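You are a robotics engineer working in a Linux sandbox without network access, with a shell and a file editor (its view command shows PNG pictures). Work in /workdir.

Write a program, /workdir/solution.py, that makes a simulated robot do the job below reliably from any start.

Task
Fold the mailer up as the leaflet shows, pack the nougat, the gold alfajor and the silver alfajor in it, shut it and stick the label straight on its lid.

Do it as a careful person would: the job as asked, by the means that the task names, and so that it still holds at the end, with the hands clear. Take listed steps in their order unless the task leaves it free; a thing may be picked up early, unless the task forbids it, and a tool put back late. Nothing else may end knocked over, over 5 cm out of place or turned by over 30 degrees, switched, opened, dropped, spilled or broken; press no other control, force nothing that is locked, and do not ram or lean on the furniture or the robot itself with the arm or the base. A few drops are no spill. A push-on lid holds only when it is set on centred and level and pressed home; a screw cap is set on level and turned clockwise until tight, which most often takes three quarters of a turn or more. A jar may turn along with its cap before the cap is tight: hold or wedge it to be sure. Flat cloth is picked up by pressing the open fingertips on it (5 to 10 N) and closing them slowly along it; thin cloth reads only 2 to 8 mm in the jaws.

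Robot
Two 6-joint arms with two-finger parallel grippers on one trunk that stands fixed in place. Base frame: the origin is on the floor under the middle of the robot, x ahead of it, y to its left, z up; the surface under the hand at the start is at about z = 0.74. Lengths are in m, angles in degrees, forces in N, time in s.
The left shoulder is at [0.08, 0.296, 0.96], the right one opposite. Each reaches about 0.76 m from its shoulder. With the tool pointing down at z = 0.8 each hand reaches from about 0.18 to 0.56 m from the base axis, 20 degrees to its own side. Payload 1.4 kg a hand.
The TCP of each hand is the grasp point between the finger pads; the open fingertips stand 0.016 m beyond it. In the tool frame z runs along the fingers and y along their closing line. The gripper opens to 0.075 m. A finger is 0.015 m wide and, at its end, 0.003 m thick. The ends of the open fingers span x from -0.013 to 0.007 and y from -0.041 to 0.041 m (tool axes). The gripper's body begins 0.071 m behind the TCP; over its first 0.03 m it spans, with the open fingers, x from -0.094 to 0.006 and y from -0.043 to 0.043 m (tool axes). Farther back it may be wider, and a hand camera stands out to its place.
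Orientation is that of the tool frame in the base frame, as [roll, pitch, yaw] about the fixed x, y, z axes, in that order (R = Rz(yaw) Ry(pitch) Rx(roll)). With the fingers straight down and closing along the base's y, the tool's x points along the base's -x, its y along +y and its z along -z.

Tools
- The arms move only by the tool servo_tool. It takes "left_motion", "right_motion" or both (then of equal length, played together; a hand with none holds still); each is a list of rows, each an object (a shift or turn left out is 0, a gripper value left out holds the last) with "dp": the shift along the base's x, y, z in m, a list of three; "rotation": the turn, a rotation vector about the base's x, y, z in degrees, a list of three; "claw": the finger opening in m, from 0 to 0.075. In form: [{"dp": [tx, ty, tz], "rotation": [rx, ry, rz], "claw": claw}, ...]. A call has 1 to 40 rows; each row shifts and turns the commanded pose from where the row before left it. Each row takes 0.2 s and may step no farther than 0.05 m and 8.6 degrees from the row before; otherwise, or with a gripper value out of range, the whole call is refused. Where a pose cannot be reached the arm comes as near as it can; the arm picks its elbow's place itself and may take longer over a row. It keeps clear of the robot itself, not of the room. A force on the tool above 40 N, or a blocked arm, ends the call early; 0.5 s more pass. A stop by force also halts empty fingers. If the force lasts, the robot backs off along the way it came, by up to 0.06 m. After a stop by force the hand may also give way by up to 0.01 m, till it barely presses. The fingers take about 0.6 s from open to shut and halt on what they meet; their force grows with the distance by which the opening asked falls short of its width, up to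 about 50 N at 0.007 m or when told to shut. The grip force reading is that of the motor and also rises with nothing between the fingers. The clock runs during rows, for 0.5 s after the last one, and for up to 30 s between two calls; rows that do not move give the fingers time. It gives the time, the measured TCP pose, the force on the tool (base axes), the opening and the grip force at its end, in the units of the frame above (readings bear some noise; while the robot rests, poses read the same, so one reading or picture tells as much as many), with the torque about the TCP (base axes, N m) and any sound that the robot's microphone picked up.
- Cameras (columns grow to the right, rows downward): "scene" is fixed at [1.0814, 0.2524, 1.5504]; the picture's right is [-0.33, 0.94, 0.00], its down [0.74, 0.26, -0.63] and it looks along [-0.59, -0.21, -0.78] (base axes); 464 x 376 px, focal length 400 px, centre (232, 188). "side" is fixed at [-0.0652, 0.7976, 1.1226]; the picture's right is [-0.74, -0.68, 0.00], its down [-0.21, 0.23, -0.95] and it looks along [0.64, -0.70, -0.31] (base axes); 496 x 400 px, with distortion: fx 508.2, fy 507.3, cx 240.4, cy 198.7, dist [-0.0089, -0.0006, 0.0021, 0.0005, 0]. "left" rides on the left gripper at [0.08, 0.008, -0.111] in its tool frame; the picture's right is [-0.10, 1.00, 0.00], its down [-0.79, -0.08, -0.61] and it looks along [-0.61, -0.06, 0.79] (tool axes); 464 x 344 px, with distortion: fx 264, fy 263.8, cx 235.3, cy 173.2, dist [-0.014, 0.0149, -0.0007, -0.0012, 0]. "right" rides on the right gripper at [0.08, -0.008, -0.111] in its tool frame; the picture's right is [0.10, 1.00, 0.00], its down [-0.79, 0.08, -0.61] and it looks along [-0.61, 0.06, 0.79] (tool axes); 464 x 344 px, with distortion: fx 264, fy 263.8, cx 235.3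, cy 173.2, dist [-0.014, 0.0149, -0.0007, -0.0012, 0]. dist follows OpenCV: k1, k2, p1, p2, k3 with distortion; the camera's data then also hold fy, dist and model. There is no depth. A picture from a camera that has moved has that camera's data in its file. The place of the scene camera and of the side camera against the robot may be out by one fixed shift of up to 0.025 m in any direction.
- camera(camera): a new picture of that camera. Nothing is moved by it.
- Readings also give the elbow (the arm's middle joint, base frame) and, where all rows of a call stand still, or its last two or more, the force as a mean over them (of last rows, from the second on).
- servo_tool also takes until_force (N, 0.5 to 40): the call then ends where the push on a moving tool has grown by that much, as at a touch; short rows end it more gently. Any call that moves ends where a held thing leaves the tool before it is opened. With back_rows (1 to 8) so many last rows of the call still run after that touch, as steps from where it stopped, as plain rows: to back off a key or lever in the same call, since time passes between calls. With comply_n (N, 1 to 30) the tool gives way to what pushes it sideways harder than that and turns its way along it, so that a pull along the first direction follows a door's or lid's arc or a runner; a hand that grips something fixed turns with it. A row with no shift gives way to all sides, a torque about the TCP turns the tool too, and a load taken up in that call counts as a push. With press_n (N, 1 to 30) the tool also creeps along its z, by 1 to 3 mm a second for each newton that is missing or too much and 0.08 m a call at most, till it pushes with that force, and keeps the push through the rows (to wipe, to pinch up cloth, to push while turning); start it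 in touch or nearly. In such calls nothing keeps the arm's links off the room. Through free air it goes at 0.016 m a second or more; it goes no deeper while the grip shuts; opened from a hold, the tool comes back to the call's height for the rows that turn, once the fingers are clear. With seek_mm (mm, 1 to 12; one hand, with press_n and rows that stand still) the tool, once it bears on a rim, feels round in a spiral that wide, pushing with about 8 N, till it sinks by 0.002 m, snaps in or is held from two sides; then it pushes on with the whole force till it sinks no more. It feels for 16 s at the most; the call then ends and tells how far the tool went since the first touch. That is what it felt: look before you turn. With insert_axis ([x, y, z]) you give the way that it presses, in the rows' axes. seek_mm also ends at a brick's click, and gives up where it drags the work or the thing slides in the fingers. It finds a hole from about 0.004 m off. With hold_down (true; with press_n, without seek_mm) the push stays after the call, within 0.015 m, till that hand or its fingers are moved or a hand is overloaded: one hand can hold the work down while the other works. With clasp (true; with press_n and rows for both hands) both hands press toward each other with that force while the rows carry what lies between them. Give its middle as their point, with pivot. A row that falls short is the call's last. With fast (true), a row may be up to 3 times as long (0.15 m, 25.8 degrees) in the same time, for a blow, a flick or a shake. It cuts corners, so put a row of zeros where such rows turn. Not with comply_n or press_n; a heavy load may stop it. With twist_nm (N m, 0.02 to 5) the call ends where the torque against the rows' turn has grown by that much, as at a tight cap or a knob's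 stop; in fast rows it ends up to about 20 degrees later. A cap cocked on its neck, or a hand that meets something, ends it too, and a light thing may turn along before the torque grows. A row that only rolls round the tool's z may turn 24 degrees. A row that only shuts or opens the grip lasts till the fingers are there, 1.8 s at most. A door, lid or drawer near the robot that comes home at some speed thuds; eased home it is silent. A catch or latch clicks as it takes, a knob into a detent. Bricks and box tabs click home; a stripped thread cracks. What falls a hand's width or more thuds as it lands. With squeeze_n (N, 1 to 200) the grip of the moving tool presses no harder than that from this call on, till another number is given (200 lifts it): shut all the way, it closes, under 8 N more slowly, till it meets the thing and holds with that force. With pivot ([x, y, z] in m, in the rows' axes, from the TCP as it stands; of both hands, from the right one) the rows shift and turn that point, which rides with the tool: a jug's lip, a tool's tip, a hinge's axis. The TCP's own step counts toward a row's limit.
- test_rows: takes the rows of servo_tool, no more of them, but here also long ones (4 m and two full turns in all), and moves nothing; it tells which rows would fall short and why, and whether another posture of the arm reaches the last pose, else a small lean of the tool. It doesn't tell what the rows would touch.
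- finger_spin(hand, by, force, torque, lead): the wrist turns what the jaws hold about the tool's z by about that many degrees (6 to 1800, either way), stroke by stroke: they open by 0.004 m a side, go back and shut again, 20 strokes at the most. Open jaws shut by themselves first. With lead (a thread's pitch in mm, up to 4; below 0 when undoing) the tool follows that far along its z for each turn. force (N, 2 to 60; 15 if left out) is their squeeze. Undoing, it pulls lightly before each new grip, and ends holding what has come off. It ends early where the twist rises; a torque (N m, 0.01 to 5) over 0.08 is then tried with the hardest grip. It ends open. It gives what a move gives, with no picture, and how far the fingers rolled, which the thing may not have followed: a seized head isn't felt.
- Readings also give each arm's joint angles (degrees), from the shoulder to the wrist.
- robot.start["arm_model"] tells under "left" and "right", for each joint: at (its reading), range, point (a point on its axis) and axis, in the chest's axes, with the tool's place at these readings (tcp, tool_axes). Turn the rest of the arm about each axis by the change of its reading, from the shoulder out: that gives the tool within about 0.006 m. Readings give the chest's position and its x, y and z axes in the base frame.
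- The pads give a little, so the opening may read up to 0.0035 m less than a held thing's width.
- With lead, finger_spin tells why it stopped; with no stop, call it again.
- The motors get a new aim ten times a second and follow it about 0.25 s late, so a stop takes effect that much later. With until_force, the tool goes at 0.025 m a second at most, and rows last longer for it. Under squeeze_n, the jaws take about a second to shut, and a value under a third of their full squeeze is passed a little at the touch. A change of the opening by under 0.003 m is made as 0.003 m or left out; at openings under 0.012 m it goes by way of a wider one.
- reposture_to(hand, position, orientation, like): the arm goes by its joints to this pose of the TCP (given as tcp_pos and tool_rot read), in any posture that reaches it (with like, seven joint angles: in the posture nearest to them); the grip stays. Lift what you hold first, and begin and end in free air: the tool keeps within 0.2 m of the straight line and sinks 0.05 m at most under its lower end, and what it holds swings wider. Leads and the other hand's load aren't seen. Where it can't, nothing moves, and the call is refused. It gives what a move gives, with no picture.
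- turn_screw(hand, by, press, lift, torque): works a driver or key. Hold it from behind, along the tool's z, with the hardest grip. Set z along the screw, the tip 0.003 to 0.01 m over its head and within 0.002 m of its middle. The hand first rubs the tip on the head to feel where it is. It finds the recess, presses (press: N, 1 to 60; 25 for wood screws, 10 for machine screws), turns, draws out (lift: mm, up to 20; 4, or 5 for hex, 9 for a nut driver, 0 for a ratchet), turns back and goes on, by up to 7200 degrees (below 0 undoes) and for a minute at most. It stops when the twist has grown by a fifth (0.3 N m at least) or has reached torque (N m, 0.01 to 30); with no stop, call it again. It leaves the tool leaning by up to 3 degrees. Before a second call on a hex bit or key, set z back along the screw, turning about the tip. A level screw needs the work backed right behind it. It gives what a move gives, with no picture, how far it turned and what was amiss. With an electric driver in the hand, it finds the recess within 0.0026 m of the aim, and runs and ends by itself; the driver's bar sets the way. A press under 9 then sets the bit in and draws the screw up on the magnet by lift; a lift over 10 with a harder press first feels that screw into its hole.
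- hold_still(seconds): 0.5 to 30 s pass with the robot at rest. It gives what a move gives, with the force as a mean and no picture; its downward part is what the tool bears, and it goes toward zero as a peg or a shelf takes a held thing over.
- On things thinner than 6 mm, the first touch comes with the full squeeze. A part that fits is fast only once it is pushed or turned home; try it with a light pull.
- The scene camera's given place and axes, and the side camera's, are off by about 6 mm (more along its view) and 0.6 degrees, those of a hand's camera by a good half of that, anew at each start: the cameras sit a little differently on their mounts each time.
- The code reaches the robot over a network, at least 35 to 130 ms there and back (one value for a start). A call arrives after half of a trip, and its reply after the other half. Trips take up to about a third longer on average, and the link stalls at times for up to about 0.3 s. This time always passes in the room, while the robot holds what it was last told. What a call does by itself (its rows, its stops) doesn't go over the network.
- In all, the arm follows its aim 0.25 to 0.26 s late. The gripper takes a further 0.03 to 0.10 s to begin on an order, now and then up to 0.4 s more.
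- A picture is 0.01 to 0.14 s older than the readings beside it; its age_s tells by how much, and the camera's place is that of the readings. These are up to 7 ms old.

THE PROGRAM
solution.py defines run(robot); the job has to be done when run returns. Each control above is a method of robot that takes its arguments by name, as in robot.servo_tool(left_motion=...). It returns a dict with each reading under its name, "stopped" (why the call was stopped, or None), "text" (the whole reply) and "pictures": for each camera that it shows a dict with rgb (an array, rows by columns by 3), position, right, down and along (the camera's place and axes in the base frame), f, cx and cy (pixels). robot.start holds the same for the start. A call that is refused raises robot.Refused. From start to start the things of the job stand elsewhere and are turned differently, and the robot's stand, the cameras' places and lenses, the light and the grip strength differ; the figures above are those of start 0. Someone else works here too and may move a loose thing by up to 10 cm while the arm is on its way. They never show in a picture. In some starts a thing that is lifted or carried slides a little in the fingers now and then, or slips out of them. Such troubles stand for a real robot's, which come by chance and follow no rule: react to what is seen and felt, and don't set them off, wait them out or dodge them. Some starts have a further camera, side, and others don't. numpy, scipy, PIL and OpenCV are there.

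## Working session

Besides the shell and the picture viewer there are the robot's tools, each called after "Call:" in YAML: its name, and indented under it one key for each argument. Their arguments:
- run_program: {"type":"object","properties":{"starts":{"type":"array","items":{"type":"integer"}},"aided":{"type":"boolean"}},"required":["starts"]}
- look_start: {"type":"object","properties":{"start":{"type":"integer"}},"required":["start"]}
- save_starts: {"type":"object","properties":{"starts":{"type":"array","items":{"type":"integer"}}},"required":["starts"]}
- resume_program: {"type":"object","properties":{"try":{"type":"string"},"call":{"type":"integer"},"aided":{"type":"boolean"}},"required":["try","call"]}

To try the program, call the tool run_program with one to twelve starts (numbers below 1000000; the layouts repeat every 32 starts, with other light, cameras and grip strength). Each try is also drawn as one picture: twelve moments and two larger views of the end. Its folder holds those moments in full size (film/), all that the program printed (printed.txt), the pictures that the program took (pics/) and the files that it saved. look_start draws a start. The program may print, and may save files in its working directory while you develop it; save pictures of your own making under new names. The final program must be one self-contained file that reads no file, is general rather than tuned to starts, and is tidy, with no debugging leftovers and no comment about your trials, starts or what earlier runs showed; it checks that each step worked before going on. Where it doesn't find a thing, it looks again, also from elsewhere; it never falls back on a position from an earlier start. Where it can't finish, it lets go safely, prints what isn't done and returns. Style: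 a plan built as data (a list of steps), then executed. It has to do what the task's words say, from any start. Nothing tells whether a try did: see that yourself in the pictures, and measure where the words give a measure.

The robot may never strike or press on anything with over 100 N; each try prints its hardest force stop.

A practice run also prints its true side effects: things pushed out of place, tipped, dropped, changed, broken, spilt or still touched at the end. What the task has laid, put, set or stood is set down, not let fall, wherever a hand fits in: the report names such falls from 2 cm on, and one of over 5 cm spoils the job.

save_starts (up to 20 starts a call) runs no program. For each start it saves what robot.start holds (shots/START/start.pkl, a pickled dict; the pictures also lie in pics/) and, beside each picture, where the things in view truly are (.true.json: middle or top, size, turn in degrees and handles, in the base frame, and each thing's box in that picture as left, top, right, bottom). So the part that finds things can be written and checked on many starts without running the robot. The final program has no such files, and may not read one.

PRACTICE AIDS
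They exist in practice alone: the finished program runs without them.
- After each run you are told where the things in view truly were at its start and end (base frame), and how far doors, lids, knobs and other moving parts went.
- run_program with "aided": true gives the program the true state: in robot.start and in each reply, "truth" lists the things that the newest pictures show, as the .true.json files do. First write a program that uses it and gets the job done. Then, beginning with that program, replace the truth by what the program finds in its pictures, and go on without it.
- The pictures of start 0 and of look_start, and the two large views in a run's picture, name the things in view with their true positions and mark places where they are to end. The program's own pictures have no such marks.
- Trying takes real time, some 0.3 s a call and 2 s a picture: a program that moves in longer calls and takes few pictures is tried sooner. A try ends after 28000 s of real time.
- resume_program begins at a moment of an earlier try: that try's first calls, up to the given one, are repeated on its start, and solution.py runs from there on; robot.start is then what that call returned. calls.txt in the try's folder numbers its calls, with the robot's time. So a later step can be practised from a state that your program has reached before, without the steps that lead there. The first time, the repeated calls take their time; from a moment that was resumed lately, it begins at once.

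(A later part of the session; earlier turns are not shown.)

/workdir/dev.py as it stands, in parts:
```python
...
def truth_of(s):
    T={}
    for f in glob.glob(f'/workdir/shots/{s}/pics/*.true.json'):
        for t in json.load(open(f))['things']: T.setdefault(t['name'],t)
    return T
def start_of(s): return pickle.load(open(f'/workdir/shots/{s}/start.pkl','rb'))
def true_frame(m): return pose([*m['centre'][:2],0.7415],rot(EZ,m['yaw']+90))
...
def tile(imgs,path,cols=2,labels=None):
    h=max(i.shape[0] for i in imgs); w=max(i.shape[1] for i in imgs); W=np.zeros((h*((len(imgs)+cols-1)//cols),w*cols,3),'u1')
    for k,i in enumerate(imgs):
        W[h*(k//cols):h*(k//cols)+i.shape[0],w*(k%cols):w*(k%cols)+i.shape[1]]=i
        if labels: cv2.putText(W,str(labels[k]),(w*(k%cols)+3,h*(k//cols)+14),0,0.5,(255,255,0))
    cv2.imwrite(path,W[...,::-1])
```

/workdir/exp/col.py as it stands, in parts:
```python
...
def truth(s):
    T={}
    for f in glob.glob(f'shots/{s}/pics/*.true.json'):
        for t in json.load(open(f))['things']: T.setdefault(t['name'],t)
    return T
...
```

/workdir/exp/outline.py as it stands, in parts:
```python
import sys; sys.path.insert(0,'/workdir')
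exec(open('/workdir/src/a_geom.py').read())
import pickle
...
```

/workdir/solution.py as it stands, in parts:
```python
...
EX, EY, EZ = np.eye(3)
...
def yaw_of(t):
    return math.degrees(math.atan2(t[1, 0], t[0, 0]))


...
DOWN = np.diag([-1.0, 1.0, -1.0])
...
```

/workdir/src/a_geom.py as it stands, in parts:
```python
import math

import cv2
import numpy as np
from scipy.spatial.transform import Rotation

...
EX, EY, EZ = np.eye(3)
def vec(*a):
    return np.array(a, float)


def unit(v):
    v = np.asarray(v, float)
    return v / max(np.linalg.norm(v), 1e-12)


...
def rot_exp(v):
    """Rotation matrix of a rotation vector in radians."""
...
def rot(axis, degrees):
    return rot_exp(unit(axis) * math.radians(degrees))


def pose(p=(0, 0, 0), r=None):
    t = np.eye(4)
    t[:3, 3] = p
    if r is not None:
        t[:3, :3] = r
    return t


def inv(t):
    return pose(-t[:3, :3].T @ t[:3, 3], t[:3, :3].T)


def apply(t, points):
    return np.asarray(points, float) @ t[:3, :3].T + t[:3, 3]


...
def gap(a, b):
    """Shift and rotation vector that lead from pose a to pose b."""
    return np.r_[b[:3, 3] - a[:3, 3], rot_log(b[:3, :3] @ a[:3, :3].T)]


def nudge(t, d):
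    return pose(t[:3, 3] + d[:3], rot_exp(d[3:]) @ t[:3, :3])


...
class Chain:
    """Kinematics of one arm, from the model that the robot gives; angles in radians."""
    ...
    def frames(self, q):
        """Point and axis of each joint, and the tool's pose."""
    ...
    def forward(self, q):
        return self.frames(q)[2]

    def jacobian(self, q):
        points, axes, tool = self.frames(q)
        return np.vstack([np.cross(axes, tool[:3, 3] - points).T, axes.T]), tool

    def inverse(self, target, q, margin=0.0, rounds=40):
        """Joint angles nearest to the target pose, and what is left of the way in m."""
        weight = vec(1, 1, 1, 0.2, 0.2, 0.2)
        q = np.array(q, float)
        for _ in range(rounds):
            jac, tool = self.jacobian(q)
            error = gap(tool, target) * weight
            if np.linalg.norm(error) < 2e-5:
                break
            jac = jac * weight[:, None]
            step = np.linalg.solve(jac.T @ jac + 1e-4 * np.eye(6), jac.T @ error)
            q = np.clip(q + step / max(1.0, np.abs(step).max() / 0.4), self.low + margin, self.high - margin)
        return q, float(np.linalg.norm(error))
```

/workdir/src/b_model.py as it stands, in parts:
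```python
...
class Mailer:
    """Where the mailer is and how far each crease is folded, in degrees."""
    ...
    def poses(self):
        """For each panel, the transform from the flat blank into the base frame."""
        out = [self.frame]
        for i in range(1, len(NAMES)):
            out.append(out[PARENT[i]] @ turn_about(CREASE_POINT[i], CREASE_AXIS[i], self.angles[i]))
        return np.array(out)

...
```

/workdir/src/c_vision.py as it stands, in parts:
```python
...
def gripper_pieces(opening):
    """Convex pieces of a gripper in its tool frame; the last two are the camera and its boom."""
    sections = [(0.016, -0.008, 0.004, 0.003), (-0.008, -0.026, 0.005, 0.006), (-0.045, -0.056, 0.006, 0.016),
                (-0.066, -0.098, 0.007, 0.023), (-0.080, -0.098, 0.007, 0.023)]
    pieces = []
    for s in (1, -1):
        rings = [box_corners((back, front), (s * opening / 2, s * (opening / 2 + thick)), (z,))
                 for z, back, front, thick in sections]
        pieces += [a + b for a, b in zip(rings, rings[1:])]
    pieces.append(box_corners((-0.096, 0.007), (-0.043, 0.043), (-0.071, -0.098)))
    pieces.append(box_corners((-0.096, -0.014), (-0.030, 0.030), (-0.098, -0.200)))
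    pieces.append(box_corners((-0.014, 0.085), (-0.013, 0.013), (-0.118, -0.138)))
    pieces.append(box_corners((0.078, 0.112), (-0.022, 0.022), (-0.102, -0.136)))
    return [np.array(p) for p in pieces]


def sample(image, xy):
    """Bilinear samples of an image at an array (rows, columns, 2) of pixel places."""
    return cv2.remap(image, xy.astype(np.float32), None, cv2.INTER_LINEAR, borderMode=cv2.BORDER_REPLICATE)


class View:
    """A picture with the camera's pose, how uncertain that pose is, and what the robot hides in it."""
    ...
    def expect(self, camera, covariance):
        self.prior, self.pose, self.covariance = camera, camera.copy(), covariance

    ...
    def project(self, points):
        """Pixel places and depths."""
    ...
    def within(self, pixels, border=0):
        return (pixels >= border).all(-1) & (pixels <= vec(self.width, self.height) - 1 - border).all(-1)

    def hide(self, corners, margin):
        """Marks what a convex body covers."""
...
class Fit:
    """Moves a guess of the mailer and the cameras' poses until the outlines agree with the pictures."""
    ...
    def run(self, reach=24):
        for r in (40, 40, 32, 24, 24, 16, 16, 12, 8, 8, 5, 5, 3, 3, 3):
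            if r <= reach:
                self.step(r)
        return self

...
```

View /workdir/v/a.png

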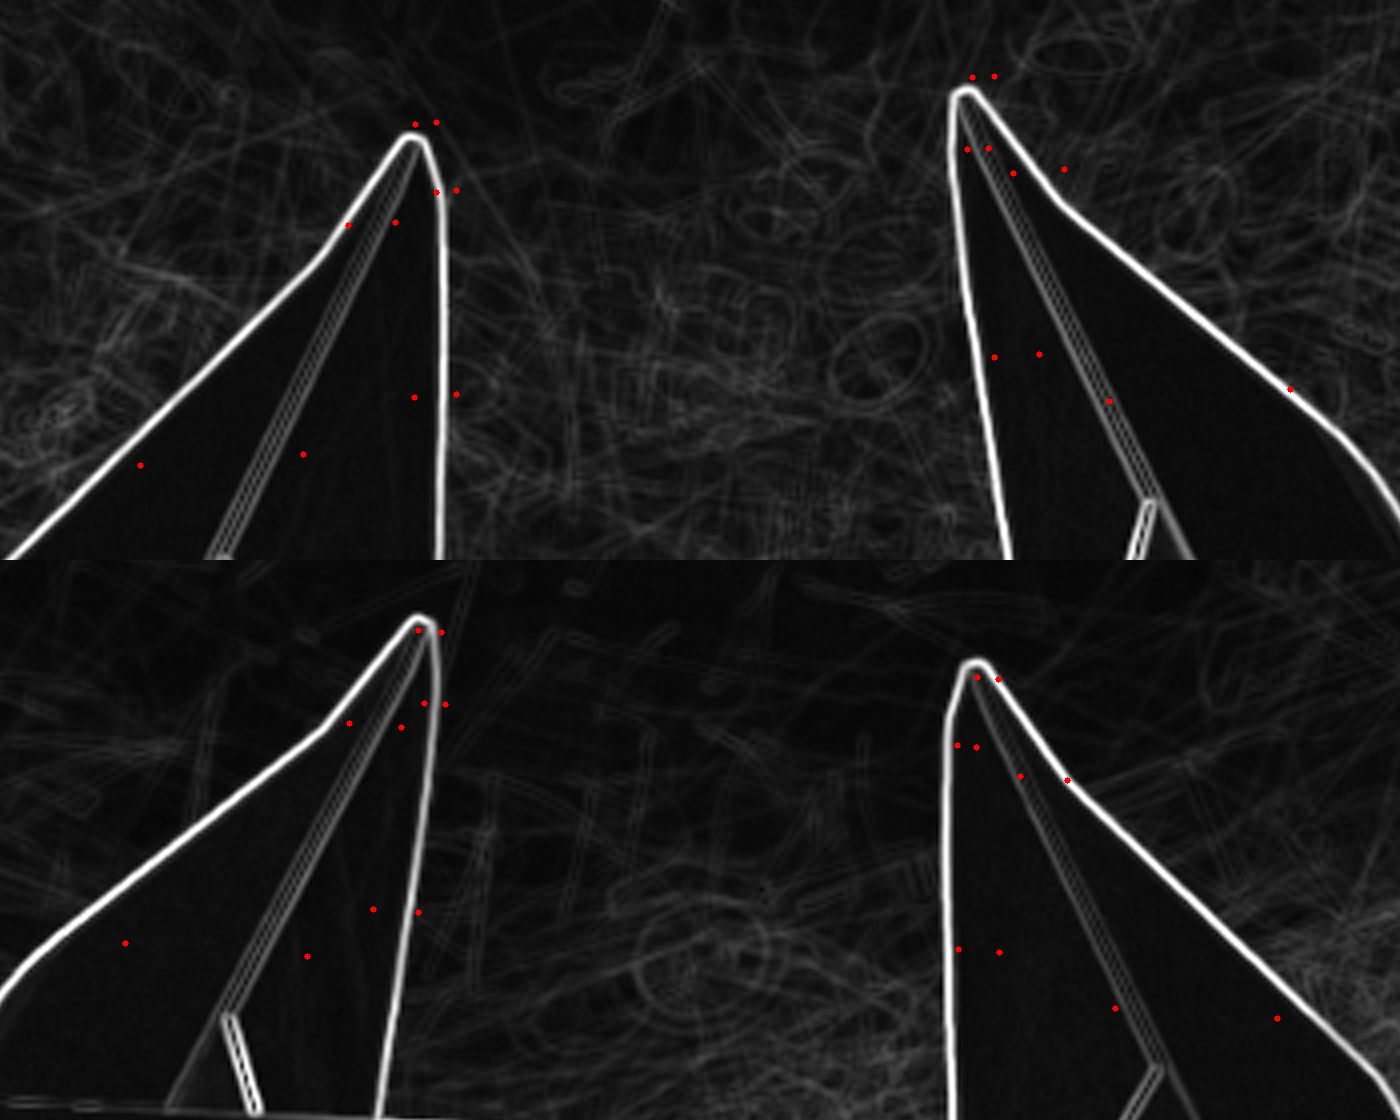

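```bash
cd /workdir; cat > exp/finger2.py <<'E'
exec(open('/workdir/dev.py').read())
from scipy.optimize import least_squares
def meas(r,h): return pose(r[h+'_tcp_pos'],Rotation.from_euler('xyz',r[h+'_tool_rot'],degrees=True).as_matrix())
def contour(a,w):
    pts=np.array([(0.004,a[0],-0.055),(0.004,a[1],a[2]),(a[3],a[4],0.016),(a[3],a[5],0.016),(a[6],a[7],0.016),(-0.056,a[8],-0.045)])
    P=[];Tn=[]
    for s in (1,-1):
        q=pts*[1,s,1]+[0,s*w/2,0]
        for i,n in enumerate([12,8,3,5,12]):
            for t in (np.arange(n)+.5)/n: P.append(q[i]+(q[i+1]-q[i])*t); Tn.append(unit(q[i+1]-q[i]))
    return np.array(P),np.array(Tn)
a=np.array([0.0205,0.006,-0.008,0.004,0.002,0,-0.008,0.0,0.0])
V=[]
for s in range(32):
    d=start_of(s)
    for h in ('left','right'):
        v=View(d['pictures'][h]); v.m=inv(meas(d,h))@v.given; v.w=d[h+'_grip_width']; v.x=np.zeros(6)
        L=np.log(v.rgb+8); v.g=(cv2.Sobel(L,cv2.CV_32F,1,0),cv2.Sobel(L,cv2.CV_32F,0,1)); V.append(v)
def px(v,a,x):
    v.pose=v.m@pose(x[:3],rot_exp(x[3:])); P,Tn=contour(a,v.w); u=v.project(P)[0]; t=v.project(P+Tn*1e-4)[0]-u
    return u,np.c_[-t[:,1],t[:,0]]/np.linalg.norm(t,axis=1)[:,None]
for it,R in enumerate([12,8,4,3,2,2]):
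    H=np.eye(9)/0.003**2; g=np.zeros(9); parts=[]
    for v in V:
        u,n=px(v,a,v.x); s=np.arange(-R,R+.01,0.25); xy=u[:,None]+s[None,:,None]*n[:,None]
        G=np.linalg.norm(sample(v.g[0],xy)*n[:,None,None,0]+sample(v.g[1],xy)*n[:,None,None,1],axis=2)
        w=np.maximum(G-0.6*G.max(1,keepdims=True),0); k=G.argmax(1); w*=np.abs(s[None]-s[k][:,None])<1.6; off=(w*s).sum(1)/w.sum(1)
        J=np.array([((px(v,a+e[:9],v.x+e[9:])[0]-u)*n).sum(1)/1e-5 for e in np.eye(15)*1e-5]).T
        W=1/(1+(off/(R/3))**2)/0.5**2; N=J.T@(J*W[:,None]); b=J.T@(W*off); pr=np.diag(1/np.array([.0025]*3+[.005]*3)**2)
        Nx=N[9:,9:]+pr; bx=b[9:]-pr@v.x; H+=N[:9,:9]-N[:9,9:]@np.linalg.solve(Nx,N[9:,:9]); g+=b[:9]-N[:9,9:]@np.linalg.solve(Nx,bx); parts.append((Nx,bx,N[9:,:9],off))
    da=np.linalg.solve(H,g)*(it>0); a+=da
    for v,(Nx,bx,B,off) in zip(V,parts): v.x+=np.linalg.solve(Nx,bx-B@da)
    print(a,np.median(np.abs([p[3] for p in parts])))
X=np.array([v.x for v in V]); print(X.mean(0),X.std(0)); print(X[2:4],np.sqrt(np.diag(np.linalg.inv(Nx))))
print(np.median([p[3] for p in parts],0).round(1))
E
python3 exp/finger2.py
```

```text
[ 0.0205  0.006  -0.008   0.004   0.002   0.     -0.008   0.      0.    ] 4.649614030977101
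[ 0.0201  0.0059 -0.0149  0.0012  0.0032  0.0006 -0.0115  0.0006  0.0005] 1.1994069321613803
[ 0.0196  0.0053 -0.0172 -0.0002  0.0034  0.0006 -0.0131  0.0007  0.0005] 0.503760217571782
[ 0.0204  0.0055 -0.0167  0.0002  0.0033  0.0006 -0.0129  0.0006  0.0006] 0.3562525346031984
[ 0.0215  0.0059 -0.0155  0.0009  0.0032  0.0005 -0.0122  0.0005  0.0007] 0.2862232450589324
[ 0.0226  0.0063 -0.0141  0.0019  0.003   0.0003 -0.0114  0.0004  0.0009] 0.2661257254464455
[ 0.      0.0025  0.0006 -0.0006  0.0002 -0.0003] [0.0017 0.0032 0.0036 0.0187 0.0108 0.015 ]
[[ 0.0021  0.0021 -0.0007  0.0132  0.0017  0.0024]
 [ 0.0009  0.0054 -0.001   0.0093  0.0012  0.0036]] [0.0005 0.0003 0.0002 0.0024 0.0034 0.0019]
[ 0.1  0.3  0.3  0.2  0.2  0.1  0.2  0.1  0.   0.  -0.  -0.  -0.   0.  -0.  -0.  -0.  -0.1 -0.  -0.   0.  -0.  -0.3 -0.2  0.   0.1  0.1 -0.3 -0.4 -0.   0.3  0.4  0.2  0.1  0.1  0.  -0.1 -0.1  0.1
 -0.1 -0.  -0.3 -0.3 -0.3 -0.2 -0.1 -0.1 -0.  -0.   0.   0.1  0.1  0.   0.2  0.1  0.1  0.1  0.1  0.1  0.1  0.  -0.1  0.3  0.1 -0.1 -0.1 -0.1  0.3  0.4  0.  -0.2 -0.3 -0.2 -0.1  0.   0.2  0.2  0.3
 -0.  -0. ]
```

```bash
cd /workdir; python3 - <<'E'
import re
s=open('exp/finger2.py').read()
s=s.replace("a=np.array([0.0205,0.006,-0.008,0.004,0.002,0,-0.008,0.0,0.0])","a=np.array([0.0235,0.0063,-0.011,0.004,0.0025,0.0002,-0.009,0.0003,0.0009])")
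s=s.replace("for it,R in enumerate([12,8,4,3,2,2]):","""for v in V:
    u,n=px(v,a,v.x); best=None
    d=np.arange(-18,19.); sh=np.stack(np.meshgrid(d,d),-1).reshape(-1,2); sc=[]
    for half in (slice(0,40),slice(40,80)):
        xy=u[half][None]+sh[:,None]; G=np.linalg.norm(sample(v.g[0],xy)*n[half][None,:,None,0]+sample(v.g[1],xy)*n[half][None,:,None,1],axis=2)
        sc.append(sh[np.sqrt(G).sum(1).argmax()])
    tgt=u+np.repeat(sc,40,0)
    v.x=least_squares(lambda x:np.r_[(px(v,a,x)[0]-tgt).ravel()/4,x/np.array([.0025]*3+[.005]*3)],v.x).x
for it,R in enumerate([3,3,3,2,2,2,2,2,2]):""")
s=s.replace("print(X[2:4]","print(np.median(np.abs(X),0),np.abs(X).max(0),X[2:4]")
open('exp/finger2.py','w').write(s)
E
python3 exp/finger2.py | tail -9
```

```text
[ 0.0261  0.0076 -0.0105  0.0039  0.0029  0.0002 -0.0098  0.0004  0.0015] 0.13680475741522402
[ 0.0261  0.0076 -0.0105  0.0039  0.0029  0.0002 -0.0098  0.0004  0.0015] 0.13609045626981353
[ 0.0261  0.0076 -0.0105  0.0039  0.0029  0.0002 -0.0099  0.0004  0.0015] 0.1360702767638361
[-0.0001  0.0016  0.0005 -0.0008  0.0006 -0.0002] [0.0023 0.0022 0.004  0.0029 0.0026 0.0033]
[0.0015 0.0021 0.0025 0.0021 0.002  0.0025] [0.0055 0.0065 0.0111 0.0069 0.0062 0.0098] [[ 0.0026 -0.0019 -0.0017 -0.001  -0.0022  0.0016]
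 [ 0.0008  0.0017 -0.0021 -0.0036  0.0028  0.0051]] [0.0005 0.0002 0.0002 0.0019 0.0032 0.0013]
[-0.3 -0.4  0.1  0.1  0.1  0.1  0.1  0.  -0.  -0.  -0.1 -0.   0.   0.   0.   0.   0.   0.   0.   0.   0.1  0.1 -0.3 -0.3  0.1  0.2  0.2 -0.2 -0.4 -0.   0.3  0.3  0.2  0.1 -0.  -0.1 -0.1 -0.1  0.2
  0.1  0.3  0.  -0.1 -0.1 -0.1 -0.1 -0.   0.   0.   0.1  0.1  0.1  0.   0.   0.   0.  -0.   0.   0.   0.  -0.1 -0.1  0.2  0.1 -0.1 -0.1 -0.1  0.4  0.5  0.1 -0.2 -0.2 -0.1  0.   0.1  0.2  0.2  0.1
  0.   0.1]
```

```bash
cd /workdir; python3 - <<'E'
s=open('exp/finger2.py').read()
s=s.replace("pts=np.array([(0.004,a[0],-0.055),(0.004,a[1],a[2]),(a[3],a[4],0.016),(a[3],a[5],0.016),(a[6],a[7],0.016),(-0.056,a[8],-0.045)])","pts=np.array([(a[9],a[0],-0.055),(a[10],a[1],a[2]),(a[3],a[4],a[11]),(a[3],a[5],a[11]),(a[6],a[7],a[11]),(-0.056,a[8],-0.045)])")
s=s.replace("-0.009,0.0003,0.0009])","-0.009,0.0003,0.0009,0.006,0.005,0.016])").replace("0.0235,0.0063,-0.011,0.004,","0.025,0.007,-0.0105,0.005,")
s=s.replace("np.eye(9)","np.eye(12)").replace("np.zeros(9)","np.zeros(12)").replace(":9",":12").replace("9:","12:").replace("np.eye(15)","np.eye(18)")
open('exp/finger2.py','w').write(s)
E
python3 exp/finger2.py | tail -7 | head -4
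```

```text
[ 0.0236  0.007  -0.0112  0.0067  0.0022 -0.0004 -0.0068 -0.0003  0.0018  0.008   0.0066  0.0146] 0.13372999333683466
[-0.0001  0.      0.0002  0.0002  0.0007 -0.0003] [0.0021 0.0021 0.0039 0.0029 0.0026 0.0033]
[0.0014 0.0013 0.0024 0.0021 0.0022 0.0024] [0.0051 0.0049 0.0113 0.0076 0.0059 0.0102] [[ 0.0019 -0.0033 -0.0021  0.0004  0.0005  0.0006]
 [ 0.0014  0.0002 -0.0024 -0.0024  0.0005  0.0054]] [0.0005 0.0002 0.0002 0.0018 0.0031 0.0013]
```

```bash
cd /workdir; python3 - <<'E'
s=open('src/c_vision.py').read()
old=s[s.index("    sections = ["):s.index("    pieces = []")]
s=s.replace(old,"""    sections = [(0.016, -0.007, 0.007, 0.003), (-0.011, -0.028, 0.007, 0.007), (-0.045, -0.056, 0.008, 0.020),
                (-0.064, -0.098, 0.008, 0.024), (-0.080, -0.098, 0.008, 0.024)]
""")
s+='''

FINGER_CONTOUR = np.array([(0.008, 0.0236, -0.055), (0.0066, 0.007, -0.0112), (0.0067, 0.0022, 0.0146),
                           (0.0067, -0.0004, 0.0146), (-0.0068, -0.0003, 0.0146), (-0.056, 0.0018, -0.045)])


def mount_from_fingers(views, nominal, opening):
    """The camera's true pose in the tool frame, from where its own fingers show in these views."""
    points, tangents = [], []
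    for s in (1, -1):
        corners = FINGER_CONTOUR * (1, s, 1) + (0, s * opening / 2, 0)
        for a, b, count in zip(corners, corners[1:], (12, 8, 3, 5, 12)):
            points += [a + (b - a) * (k + 0.5) / count for k in range(count)]
            tangents += [unit(b - a)] * count
    points, tangents = np.array(points), np.array(tangents)
    slopes = [[cv2.Sobel(np.log(v.rgb + 8), cv2.CV_32F, *d) for d in ((1, 0), (0, 1))] for v in views]
    lens = copy.copy(views[0])
    spread = vec(0.0022, 0.0022, 0.004, 0.003, 0.003, 0.003)

    def pixels(x, at=points):
        lens.pose = nominal @ pose(x[:3], rot_exp(x[3:]))
        return lens.project(at)[0]

    def contrast(places, normals):
        return sum(np.sqrt(np.linalg.norm(sample(gx, places) * normals[..., :1] + sample(gy, places) * normals[..., 1:], axis=2))
                   for gx, gy in slopes)

    x = np.zeros(6)
    start = pixels(x)
    along = pixels(x, points + tangents * 1e-4) - start
    normals = np.c_[-along[:, 1], along[:, 0]] / np.linalg.norm(along, axis=1)[:, None]
    shifts = np.stack(np.meshgrid(*[np.arange(-20, 21.0)] * 2), -1).reshape(-1, 2)
    goal = np.vstack([start[part] + shifts[contrast(start[part] + shifts[:, None], normals[None, part]).sum(1).argmax()]
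                      for part in (slice(0, 40), slice(40, 80))])
    x = least_squares(lambda x: np.r_[(pixels(x) - goal).ravel() / 4, x / spread], x).x
    for reach in (3, 2, 2):
        steps = np.arange(-reach, reach + 0.01, 0.25)
        now = pixels(x)
        strength = contrast(now[:, None] + steps[None, :, None] * normals[:, None], normals[:, None]) ** 2
        weight = np.maximum(strength - 0.6 * strength.max(1, keepdims=True), 0)
        weight *= np.abs(steps - steps[strength.argmax(1)][:, None]) < 1.6
        goal = now + normals * ((weight * steps).sum(1) / (weight.sum(1) + 1e-9))[:, None]
        x = least_squares(lambda x: np.r_[((pixels(x) - goal) * normals).sum(1) / 0.5, x / spread], x, loss="soft_l1").x
    return nominal @ pose(x[:3], rot_exp(x[3:]))


def card_colour(view):
    """The greenest colour that covers a good part of the view, which is the card's; None if there is none."""
    red, green, blue = view.rgb.transpose(2, 0, 1)
    likely = (green > 60) & (view.green > 0.33) & (blue < 1.3 * green) & (blue > 0.7 * green) & (view.hidden == 0)
    likely = cv2.erode(likely.astype(np.uint8), np.ones((5, 5), np.uint8)) > 0
    return float(np.percentile(view.green[likely], 55)) if likely.sum() > 800 else None


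def find_blank(views, level):
    """A rough frame of the flat blank, by laying its shape over the table as the views show it."""
    cell = 0.005
    xs, ys = np.arange(-0.15, 1.15, cell), np.arange(-0.75, 0.85, cell)
    grid = np.stack(list(np.meshgrid(xs, ys, indexing="ij")) + [np.full((len(xs), len(ys)), level)], -1).reshape(-1, 3)
    votes = np.zeros((len(xs), len(ys)), np.float32)
    for view in views:
        pixels, depth = view.project(grid)
        pixels = pixels.reshape(len(xs), len(ys), 2)
        teal = sample(view.teal, pixels)
        seen = view.within(pixels) & (depth.reshape(teal.shape) > 0.05) & (sample(view.hidden, pixels) == 0)
        votes += seen * ((teal > 0.6) * 1.0 - (teal < -0.1) * 1.0).astype(np.float32)
    half = 62
    offsets = np.stack(np.meshgrid(*[np.arange(-half, half + 1) * cell] * 2, indexing="ij"), -1)
    best = (-np.inf, None)
    for yaw in range(-180, 180, 3):
        shape = (sample((PANEL_MAP >= 0).astype(np.float32), (offsets @ rot(EZ, yaw)[:2, :2] - MAP_ORIGIN) / MAP_STEP))
        shape = 1.5 * shape - 0.5 * cv2.dilate(shape, np.ones((11, 11), np.uint8))
        _, score, _, (j, i) = cv2.minMaxLoc(cv2.matchTemplate(votes, shape, cv2.TM_CCORR))
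        if score > best[0]:
            best = (score, pose((xs[i + half], ys[j + half], level), rot(EZ, yaw)))
    return best[1] if best[0] * cell ** 2 > 0.03 else None
'''
open('src/c_vision.py','w').write(s)
s=open('src/a_geom.py').read()
s=s.replace("import math\n","import copy\nimport math\n").replace("from scipy.spatial","from scipy.optimize import least_squares\nfrom scipy.spatial")
open('src/a_geom.py','w').write(s)
E
cat > src/d_robot.py <<'E'


# ---------------------------------------------------------------- the robot

TABLE = 0.74
TIP = 0.016
FRICTION = np.radians([0.45, 1.6, 1.2, 1.5, 1.3, 1.4])
BACKLASH = np.radians([0.13, 0.10, 0.06, 0.17, 0.12, 0.14])
STIFFNESS = vec(80, 80, 80, 10, 10, 10)
ROW_TIME = 0.2


class Unfinished(Exception):
    """A step could not be done."""


class Hand:
    """One arm: what its motors read, where it was told to be, and where its tool truly is."""

    def __init__(self, name, start):
        self.name, self.side = name, SIDES[name]
        self.chain = Chain(start["arm_model"][name], np.array(start["chest position"]))
        self.offset = np.zeros(6)
        self.lean = np.zeros(6)
        self.calibrated = False
        self.read(start)
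        self.aim = self.reading.copy()
        self.goal = self.tool()
        self.claw = self.opening
        self.mount = self.nominal_mount = inv(self.reading) @ View(start["pictures"][name]).given

    def read(self, reply):
        name = self.name
        turn = Rotation.from_euler("xyz", reply[name + "_tool_rot"], degrees=True).as_matrix()
        self.reading = pose(reply[name + "_tcp_pos"], turn)
        self.motor = self.chain.inverse(self.reading, np.radians(reply[name + "_joint angles"])[Chain.JOINTS], -0.1, 3)[0]
        self.opening = float(reply[name + "_grip_width"])
        self.wrench = np.r_[reply[name + "_contact_force"], reply[name + "_torque"]]

    def joints(self):
        return self.motor + self.offset - BACKLASH * self.lean

    def tool(self):
        return self.chain.forward(self.joints())

    def solve(self, target, seed=None):
        """True joint angles for a pose, and by how much it is missed."""
        q, miss = self.chain.inverse(target, self.joints() if seed is None else seed, self.offset + 0.0, rounds=0), 0
        return q, miss

    def command(self, q, lean):
        """The pose to ask for, so that the joints come to rest at q when they arrive from the side of lean."""
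        wanted = q - self.offset + (FRICTION + BACKLASH) * lean
        return self.chain.forward(np.clip(wanted, self.chain.low + 0.006, self.chain.high - 0.006))

    def recover_aim(self):
        """After a call that ended early: the commanded pose, from the torque that the motors give."""
        torque = self.chain.jacobian(self.motor)[0].T @ self.wrench
        self.aim = self.chain.forward(self.motor - torque / STIFFNESS)
        self.goal = self.tool()
E
python3 - <<'E'
s=open('/workdir/src/d_robot.py').read()
a=s.index("    def solve(");b=s.index("    def command(")
s=s[:a]+'''    def solve(self, target, seed=None, spare=0.0):
        """True joint angles for a pose, and by how much it is missed; spare keeps them off their limits."""
        low = self.chain.low + self.offset + FRICTION + 0.01 + spare
        high = self.chain.high + self.offset - FRICTION - 0.01 - spare
        low[2] = max(low[2], math.radians(21))
        return self.chain.inverse(target, self.joints() if seed is None else seed, (low, high))

'''+s[b:]
s=s.replace("[Chain.JOINTS], -0.1, 3)[0]","[Chain.JOINTS], rounds=3)[0]")
s+='''

def row_between(a, b):
    d = gap(a, b)
    return {"dp": d[:3].tolist(), "rotation": np.degrees(d[3:]).tolist()}


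def between(a, b, share):
    return nudge(a, gap(a, b) * share)


class Rig:
    """Moves the hands along paths of true tool poses and takes pictures whose poses are corrected."""

    def __init__(self, robot):
        self.robot = robot
        self.hands = {name: Hand(name, robot.start) for name in SIDES}
        self.left, self.right = self.hands["left"], self.hands["right"]
        self.fixed = [name for name in ("scene", "side") if name in robot.start["pictures"]]
        self.fixed_pose = {}
        self.card_green = {}
        self.reply = robot.start

    def take(self, reply):
        self.reply = reply
        for hand in self.hands.values():
            hand.read(reply)
        return reply

    def play(self, commands, claws=None, **options):
        """Sends commanded poses, one a row, as many for each hand. Tells whether all rows ran."""
        rows = {hand: [] for hand in commands}
        last = {hand: hand.aim for hand in commands}
        for k in range(len(next(iter(commands.values())))):
            steps = {hand: gap(last[hand], poses[k]) for hand, poses in commands.items()}
            parts = int(max(max(np.linalg.norm(d[:3]) / 0.048, np.linalg.norm(d[3:]) / 0.145) for d in steps.values())) + 1
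            for hand, d in steps.items():
                for _ in range(parts):
                    row = {"dp": (d[:3] / parts).tolist(), "rotation": np.degrees(d[3:] / parts).tolist()}
                    if claws and hand in claws:
                        hand.claw = row["claw"] = float(np.clip(claws[hand][k], 0, 0.075))
                    rows[hand].append(row)
                last[hand] = commands[hand][k]
        count = len(next(iter(rows.values())))
        for first in range(0, count, 40):
            motions = {hand.name + "_motion": part[first:first + 40] for hand, part in rows.items()}
            reply = self.take(self.robot.servo_tool(**motions, **options))
            if reply["stopped"] or "out of reach" in reply["text"]:
                trace("cut short", reply["stopped"], [line for line in reply["text"].split("\\n") if "reach" in line])  #dev
                for hand in commands:
                    hand.recover_aim()
                return False
        for hand in commands:
            hand.aim = last[hand]
        return True

    def follow(self, tracks, claws=None, rest=1, **options):
        """Runs tracks of true joint angles, one set a row, leading each joint by its friction."""
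        commands = {}
        for hand, track in tracks.items():
            lean, before, commands[hand] = hand.lean.copy(), hand.joints(), []
            for q in track:
                moving = np.abs(q - before) > 0.002
                lean = np.where(moving, np.sign(q - before), lean)
                before = np.where(moving, q, before)
                commands[hand].append(hand.command(q, lean))
            commands[hand] += commands[hand][-1:] * rest
            hand.lean, hand.goal = lean, hand.chain.forward(track[-1])
        return self.play(commands, claws and {h: list(c) + list(c[-1:]) * rest for h, c in claws.items()}, **options)

    def move(self, paths, speed=0.12, claw=None, free=False, **options):
        """Takes each hand through its list of poses: on straight lines, or by its joints where free."""
        paths = {hand: list(path) if isinstance(path, list) else [path] for hand, path in paths.items()}
        legs = max(len(path) for path in paths.values())
        tracks = {hand: [] for hand in paths}
        at = {hand: (hand.tool(), hand.joints()) for hand in paths}
        for leg in range(legs):
            ends, count = {}, 1
            for hand, path in paths.items():
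                target = path[min(leg, len(path) - 1)]
                q, miss = hand.solve(target, at[hand][1])
                if miss > 0.002:  #dev
                    trace("miss", hand.name, round(miss, 4), np.degrees(q).round())  #dev
                ends[hand] = (target, q)
                way = max(np.linalg.norm(target[:3, 3] - at[hand][0][:3, 3]), 0.2 * np.abs(q - at[hand][1]).max(),
                          0.2 * np.linalg.norm(gap(at[hand][0], target)[3:]))
                count = max(count, math.ceil(way / (speed * ROW_TIME)))
            shares = np.arange(1, count + 1) / count
            if leg == legs - 1 and speed > 0.05:
                shares = np.r_[shares[:-1], 1 - 0.45 / count, 1 - 0.12 / count, 1]
            for hand in paths:
                (begin, q), (target, q_end) = at[hand], ends[hand]
                for share in shares:
                    q = at[hand][1] + (q_end - at[hand][1]) * share if free else hand.solve(between(begin, target, share), q)[0]
                    tracks[hand].append(q)
                at[hand] = (target, q)
        rows = len(next(iter(tracks.values())))
        return self.follow(tracks, claw and {hand: [width] * rows for hand, width in claw.items()}, **options)

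    def settle(self, hands, within=0.001, tries=3):
        """Corrects what friction has left between the hands and their goals."""
        for _ in range(tries):
            off = [h for h in hands if np.linalg.norm(gap(h.tool(), h.goal)[:3]) > within]
            if not off:
                return
            commands = {}
            for hand in off:
                error = hand.solve(hand.goal)[0] - hand.joints()
                asked = hand.chain.inverse(hand.aim, hand.motor)[0]
                lead = asked - hand.motor
                turning = (np.abs(error) > 0.0015) & (error * hand.lean <= 0)
                hand.lean = np.where(turning, np.sign(error), hand.lean)
                lead = np.where(turning, (0.85 * FRICTION + 2 * BACKLASH) * hand.lean, lead)
                wanted = np.clip(hand.motor + lead + error, hand.chain.low + 0.006, hand.chain.high - 0.006)
                commands[hand] = [hand.chain.forward(wanted)] * 2
            self.play(commands)

    def view(self, name, picture=None):
        """A picture from a camera, with its best known pose and the robot marked as hiding what it covers."""
        view = View(picture or self.robot.camera(camera=name)["pictures"][name])
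        own = self.hands.get(name)
        if own:
            view.motor, view.lean = own.motor.copy(), own.lean.copy()
            points, axes, tool = own.chain.frames(own.joints())
            camera = tool @ own.mount
            jac = np.vstack([np.cross(axes, camera[:3, 3] - points).T, axes.T])
            doubt = np.radians([0.12, 0.12, 0.15, 0.2, 0.2, 0.25] if own.calibrated else [1.5, 1.5, 1.5, 2, 2, 4])
            floor = [0.0005] * 3 + [0.001] * 3 if own.calibrated else [0.004] * 3 + [0.005] * 3
            view.expect(camera, jac @ np.diag(doubt ** 2) @ jac.T + np.diag(floor) ** 2)
        elif name in self.fixed_pose:
            view.expect(*self.fixed_pose[name])
        for hand in self.hands.values():
            points, _, tool = hand.chain.frames(hand.joints())
            exact = hand.calibrated and (own or name in self.fixed_pose)
            margin = 0.003 if exact and hand is own else 0.006 if exact or hand is own else 0.015
            for piece in gripper_pieces(hand.opening)[:-3 if hand is own else None]:
                view.hide(apply(tool, piece), margin)
            if hand is not own:
                for a, b in ((1, 2), (2, 3), (3, 5), (4, 5)):
                    view.hide(np.array([points[a], points[b], points[b] + 1e-3]), 0.045)
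        if name not in self.card_green and card_colour(view) is not None:
            self.card_green[name] = card_colour(view)
        view.card_green = self.card_green.get(name, view.card_green)
        view.name = name
        return view
'''
open('/workdir/src/d_robot.py','w').write(s)
s=open('/workdir/src/a_geom.py').read()
s=s.replace("def inverse(self, target, q, margin=0.0, rounds=40):","def inverse(self, target, q, limits=(-np.inf, np.inf), rounds=40):")
s=s.replace("""            q = np.clip(q + step / max(1.0, np.abs(step).max() / 0.4), self.low + margin, self.high - margin)
""","""            pinned = (q + step < limits[0]) & (q <= limits[0]) | (q + step > limits[1]) & (q >= limits[1])
            if pinned.any():
                jac = jac * ~pinned
                step = np.linalg.solve(jac.T @ jac + 1e-4 * np.eye(6), jac.T @ error)
            q = np.clip(q + step / max(1.0, np.abs(step).max() / 0.4), *limits)
            if np.abs(step).max() < 1e-5:
                break
""")
open('/workdir/src/a_geom.py','w').write(s)
E
cat > exp/find1.py <<'E'
exec(open('/workdir/dev.py').read())
class R: pass
for s in range(32):
    r=R(); r.start=start_of(s); rig=Rig(r); t=time.time()
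    vs=[rig.view(n,r.start['pictures'][n]) for n in r.start['pictures']]
    F=find_blank(vs,0.7415); Ft=true_frame(truth_of(s)['mailer']); g=gap(Ft,F)
    f=Fit(vs,Mailer(F),0.03,5).run(24); g2=gap(Ft,f.mailer.frame)
    print(s,(g[:2]*1000).round(),np.degrees(g[5]).round(1),(g2[:2]*1000).round(),np.degrees(g2[5]).round(1),f.agreement,[round(x,2) for x in rig.card_green.values()],round(time.time()-t,1))
E
python3 exp/find1.py | awk 'NR%2==1'
```

```text
0 [-21. -11.] 0.0 [14. -5.] -0.2 [(412, 431), (113, 129), (304, 334), (387, 420)] [0.51, 0.55, 0.49, 0.51] 1.2
2 [ -9. -13.] 1.0 [7. 1.] 0.1 [(383, 413), (168, 187), (341, 375), (368, 403)] [0.53, 0.55, 0.55, 0.48] 1.2
4 [-3. -5.] 2.0 [-2.  6.] -0.2 [(273, 293), (0, 0), (253, 294), (405, 419)] [0.55, 0.57, 0.5] 1.3
6 [1. 1.] -1.0 [ 3. -6.] -0.0 [(411, 431), (101, 108), (265, 289), (351, 411)] [0.56, 0.56, 0.57, 0.52] 0.9
8 [-18.  -7.] 4.0 [-4. -3.] 0.5 [(366, 419), (180, 196), (86, 106), (361, 410)] [0.52, 0.5, 0.52, 0.52] 1.0
10 [-1. 16.] 0.0 [ 7. -4.] -0.4 [(392, 428), (206, 227), (111, 112), (390, 420)] [0.51, 0.45, 0.55, 0.48] 0.9
12 [-4.  9.] 2.0 [-3.  4.] 0.5 [(375, 429), (156, 171), (301, 331), (269, 381)] [0.52, 0.54, 0.53, 0.53] 1.2
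14 [ 9. -2.] -2.0 [-4.  4.] 0.3 [(306, 318), (127, 152), (241, 282), (272, 357)] [0.79, 0.47, 0.48, 0.49] 1.1
16 [10. 12.] 1.0 [5. 4.] 0.2 [(404, 428), (41, 44), (147, 163), (324, 340)] [0.5, 0.48, 0.52, 0.49] 1.1
18 [4. 5.] 0.0 [-2. -1.] 0.1 [(417, 430), (120, 141), (275, 317), (212, 244)] [0.54, 0.51, 0.54, 0.49] 1.1
20 [-12.  -1.] 1.0 [ 4. -3.] 0.1 [(399, 421), (41, 59), (78, 80), (390, 410)] [0.46, 0.51, 0.54] 1.1
22 [16. 21.] -1.0 [ 1. -5.] -0.5 [(224, 269), (124, 142), (139, 153), (365, 382)] [0.52, 0.56, 0.57, 0.54] 1.3
24 [23. 32.] -1.0 [1. 2.] -0.3 [(339, 356), (67, 69), (289, 328), (227, 260)] [0.53, 0.5, 0.53, 0.53] 1.3
26 [ 2. 20.] -2.0 [ 3. -3.] -0.5 [(390, 429), (179, 202), (305, 338), (381, 414)] [0.53, 0.56, 0.54, 0.52] 1.6
28 [ 9. -3.] 1.0 [-2. -0.] 0.3 [(408, 432), (179, 197), (297, 326), (392, 414)] [0.54, 0.53, 0.5, 0.53] 1.9
30 [-8. -5.] -1.0 [ 0. -0.] 0.2 [(381, 393), (78, 81), (224, 251), (423, 435)] [0.51, 0.5, 0.49, 0.47] 1.9
```

```bash
cd /workdir; cat > src/e_calib.py <<'E'


# ---------------------------------------------------------------- getting the bearings

def facing(heading, pitch=0.0, roll=0.0):
    """Tool axes: the camera looks toward heading; pitch swings the fingers that way, roll to its left."""
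    return rot(EZ, heading) @ rot(EY, -pitch) @ rot(EX, roll) @ DOWN


def bearing(hand, point):
    """The direction in which the hand's arm stretches to reach a point."""
    away = np.asarray(point)[:2] - hand.chain.points[0][:2]
    return math.degrees(math.atan2(away[1], away[0]))


def leaning(hand, point, heading, lean):
    """Tool axes with the fingers swung away from the arm's own shoulder."""
    toward = bearing(hand, point)
    return rot(rot(EZ, toward) @ EY, -lean) @ facing(heading)


def looking_at(point, axes, height):
    """The tool pose at that height over a point from which the hand's camera sees the point well."""
    sight = axes @ unit((-0.42, 0, 0.9))
    eye_to_tool = -axes @ vec(0.08, 0, -0.11)
    return pose(point + sight * (height - eye_to_tool[2]) / sight[2] + eye_to_tool, axes)


def parked(hand):
    return pose((0.27, hand.side * 0.36, 0.99), facing(-hand.side * 10, 12))


def sightings(rig, hand, blank):
    """Pictures of the flat blank from several postures of one arm."""
    views = []
    for turn, lean, ahead, across, height in ((0, 5, 0.03, 0, 0.17), (50, 15, 0.0, 0.03, 0.13), (-50, 15, 0.05, 0.03, 0.13),
                                              (0, 25, 0.03, -0.02, 0.12), (0, -8, 0.0, 0.09, 0.12)):
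        point = apply(blank.frame, (ahead, hand.side * across, 0))
        for extra in range(0, 40, 5):
            target = looking_at(point, leaning(hand, point, bearing(hand, point) + turn, lean + extra), height)
            if hand.solve(target, spare=0.05)[1] < 0.001:
                break
        rig.move({hand: target}, 0.25, {hand: 0.075}, free=True)
        views.append(rig.view(hand.name))
    hand.mount = mount_from_fingers(views, hand.nominal_mount, hand.opening)
    return views


def solve_offsets(rig, seen, blank):
    """Joint offsets of both arms, camera mounts and the blank's place, from cameras located against the blank."""
    hands = list(rig.hands.values())
    spread = np.r_[np.tile(np.r_[np.radians([1.5, 1.0, 1.0, 1.5, 1.5, 3.5]), [0.0004] * 3, [0.002] * 3], 2), 0.05, 0.05, 0.002, 0.2]

    def placed(x):
        return nudge(blank.frame, vec(x[24], x[25], x[26], 0, 0, x[27]))

    def misses(x):
        out, moved = [], placed(x) @ inv(blank.frame)
        for view, weight in seen:
            k = hands.index(rig.hands[view.name])
            own = x[12 * k:12 * k + 12]
            camera = hands[k].chain.forward(view.motor + own[:6] - BACKLASH * view.lean) @ hands[k].mount
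            out.append(weight @ gap(camera @ pose(own[6:9], rot_exp(own[9:])), moved @ view.pose))
        return np.concatenate(out + [x / spread])

    result = least_squares(misses, np.zeros(28), x_scale=spread, loss="soft_l1", f_scale=2)
    x = result.x
    trace("calibration", np.sqrt(np.mean(result.fun ** 2)).round(2), np.degrees(x[:6]).round(1), np.degrees(x[12:18]).round(1), x[24:])  #dev
    return x, placed(x), float(np.sqrt(np.mean(result.fun ** 2)))


def calibrate(rig):
    """Finds the flat blank and uses it as the measure for both arms and all cameras. Returns the blank."""
    level = TABLE + CARD / 2
    views = [rig.view(name, picture) for name, picture in rig.robot.start["pictures"].items()]
    frame = find_blank(views, level)
    blank = Fit(views, Mailer(frame), 0.03, 5).run().mailer
    seen = []
    for hand, other in ((rig.left, rig.right), (rig.right, rig.left)):
        rig.move({other: parked(other)}, 0.25, free=True)
        for view in sightings(rig, hand, blank):
            fit = Fit([view], blank).run(40)
            trace(hand.name, fit.agreement)  #dev
            agree, expected = fit.agreement[0]
            if agree > 80 and agree > 0.7 * expected:
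                floor = np.diag([0.0004] * 3 + [0.0015] * 3) ** 2
                seen.append((view, np.linalg.cholesky(np.linalg.inv(fit.covariance[-6:, -6:] + floor)).T))
    x, frame, misfit = solve_offsets(rig, seen, blank)
    for k, hand in enumerate(rig.hands.values()):
        own = x[12 * k:12 * k + 12]
        hand.offset, hand.mount, hand.calibrated = own[:6], hand.mount @ pose(own[6:9], rot_exp(own[9:])), True
        hand.chain.lower(x[26])
        hand.aim[2, 3] -= 0
    frame[2, 3] = level
    return Mailer(frame)
E
python3 - <<'E'
s=open('/workdir/src/e_calib.py').read()
s=s.replace("""        hand.chain.lower(x[26])
        hand.aim[2, 3] -= 0
""","")
s=s.replace("0.05, 0.05, 0.002, 0.2]","0.05, 0.05, 0.0005, 0.2]")
s=s.replace("""    frame[2, 3] = level
    return Mailer(frame)""","""    frame[2, 3] = level
    blank = Mailer(frame)
    rig.move({hand: parked(hand) for hand in rig.hands.values()}, 0.25, free=True)
    for name in rig.fixed:
        view = rig.view(name)
        fit = Fit([view], blank).run()
        trace(name, fit.agreement)  #dev
        rig.fixed_pose[name] = (view.pose, fit.covariance[-6:, -6:] * 0.3 + np.diag([0.0002] * 6) ** 2)
    return blank""")
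open('/workdir/src/e_calib.py','w').write(s)
E
cat > devhead.py <<'E'

# ---- development only
import pickle, os, time, json
np.set_printoptions(precision=4, suppress=True, linewidth=200)
T0 = time.time()
def trace(*a):
    print(*a, flush=True)
class Counted:
    """robot proxy which counts the calls"""
    def __init__(self, robot, n=0):
        self.r, self.n, self.start, self.Refused, self.truth, self.sounds = robot, n, robot.start, robot.Refused, {}, []
        self.note(robot.start)
    def note(self, rep):
        for t in rep.get('truth', []) or []: self.truth[t['name']] = t
        self.fresh = {t['name']: t for t in rep.get('truth', []) or []}
    def __getattr__(self, k):
        if k.startswith('__'): raise AttributeError(k)
        def f(**kw):
            rep = getattr(self.r, k)(**kw); self.n += 1; self.note(rep)
            for line in rep['text'].split('\n'):
                if not line.startswith(('time', 'left_', 'right_', 'chest', 'left joints', 'right joints', 'taken', 'truth')) and k != 'camera':
                    trace('   [%d %s] %s' % (self.n, k, line[:220]))
            return rep
        return f
def save(obj, tag):
    rig = obj if isinstance(obj, Rig) else obj.rig
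    r = rig.robot; rig.robot = None
    d = {'obj': obj, 'n': r.n, 'truth': r.truth}
    import copyreg, io
    class P(pickle.Pickler):
        def reducer_override(self, o):
            if type(o).__name__ in DEVCLASSES and not isinstance(o, type):
                return (getattr, (_Ref(type(o).__name__), 'blank'), o.__dict__)
            if isinstance(o, _Ref): return (__import__('operator').itemgetter(0), ([o],))
            return NotImplemented
        def persistent_id(self, o):
            return o.name if isinstance(o, _Ref) else None
    P(open('state_%s.pkl' % tag, 'wb')).dump(d); rig.robot = r
    trace('== saved', tag, 'call', r.n, 'sim %.0f' % rig.reply['time'], 'real %.0f' % (time.time() - T0))
DEVCLASSES = ('Rig', 'Hand', 'Chain', 'Mailer', 'View', 'Job', 'Thing', 'Fit')
class _Ref:
    def __init__(self, name): self.name = name
    @property
    def blank(self): c = globals()[self.name]; return c.__new__(c)
def load_state(path):
    class U(pickle.Unpickler):
        def persistent_load(self, name): return _Ref(name)
    return U(open(path, 'rb')).load()
def load(robot, path):
    d = load_state(path); obj = d['obj']; rig = obj if isinstance(obj, Rig) else obj.rig
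    rig.robot = Counted(robot, d['n']); rig.robot.truth = {**d['truth'], **rig.robot.truth}
    return obj
E
cat > build.sh <<'E'
#!/bin/bash
# build.sh exp/x.py : dev build
cd /workdir; cat src/*.py devhead.py "$@" > solution.py; python3 -c "import ast;ast.parse(open('solution.py').read())"
E
chmod +x build.sh; sed -i "s#^np.set_printoptions.*#exec(open('/workdir/devhead.py').read())#" dev.py
cat > exp/ident.py <<'E'
def run(robot):
    rig=Rig(Counted(robot)); blank=calibrate(rig); rig.mailer=blank; save(rig,'cal')
    m=[t for t in robot.start['truth'] if t['name']=='mailer'][0]
    print(blank.frame[:3,3],yaw_of(blank.frame),m['centre'],m['yaw']+90)
    rng=np.random.default_rng(1); LOG=[]; PIC=[]
    for hand in (rig.left,rig.right):
        n=0
        while n<30:
            p=blank.frame[:3,3]+[rng.uniform(-0.1,0.15),hand.side*rng.uniform(-0.05,0.2),rng.uniform(0.05,0.15)]
            T=pose(p,leaning(hand,p,bearing(hand,p)+rng.uniform(-80,80),rng.uniform(-5,45))@rot(EX,rng.uniform(-20,20)))
            if p[1]<-0.1: continue
            q,miss=hand.solve(T,spare=0.08)
            if miss>1e-3: continue
            n+=1
            ok=rig.move({hand:T},0.2,free=True)
            def log(k): LOG.append((hand.name,k,hand.motor.copy(),hand.chain.inverse(hand.aim,hand.motor)[0],hand.lean.copy(),hand.wrench.copy(),gap(hand.goal,hand.tool())))
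            log(0)
            T2=nudge(T,np.r_[rng.normal(0,0.01,3),0,0,0]); rig.move({hand:T2},0.04); log(1)
            for k in (2,3): rig.settle([hand],0.0005,1); log(k)
            if n%3==0: PIC.append(rig.view(hand.name))
        rig.move({hand:parked(hand)},0.25,free=True)
    rig.LOG=LOG; rig.PIC=PIC; save(rig,'end')
E
./build.sh exp/ident.py
```

```text
(no output)
```

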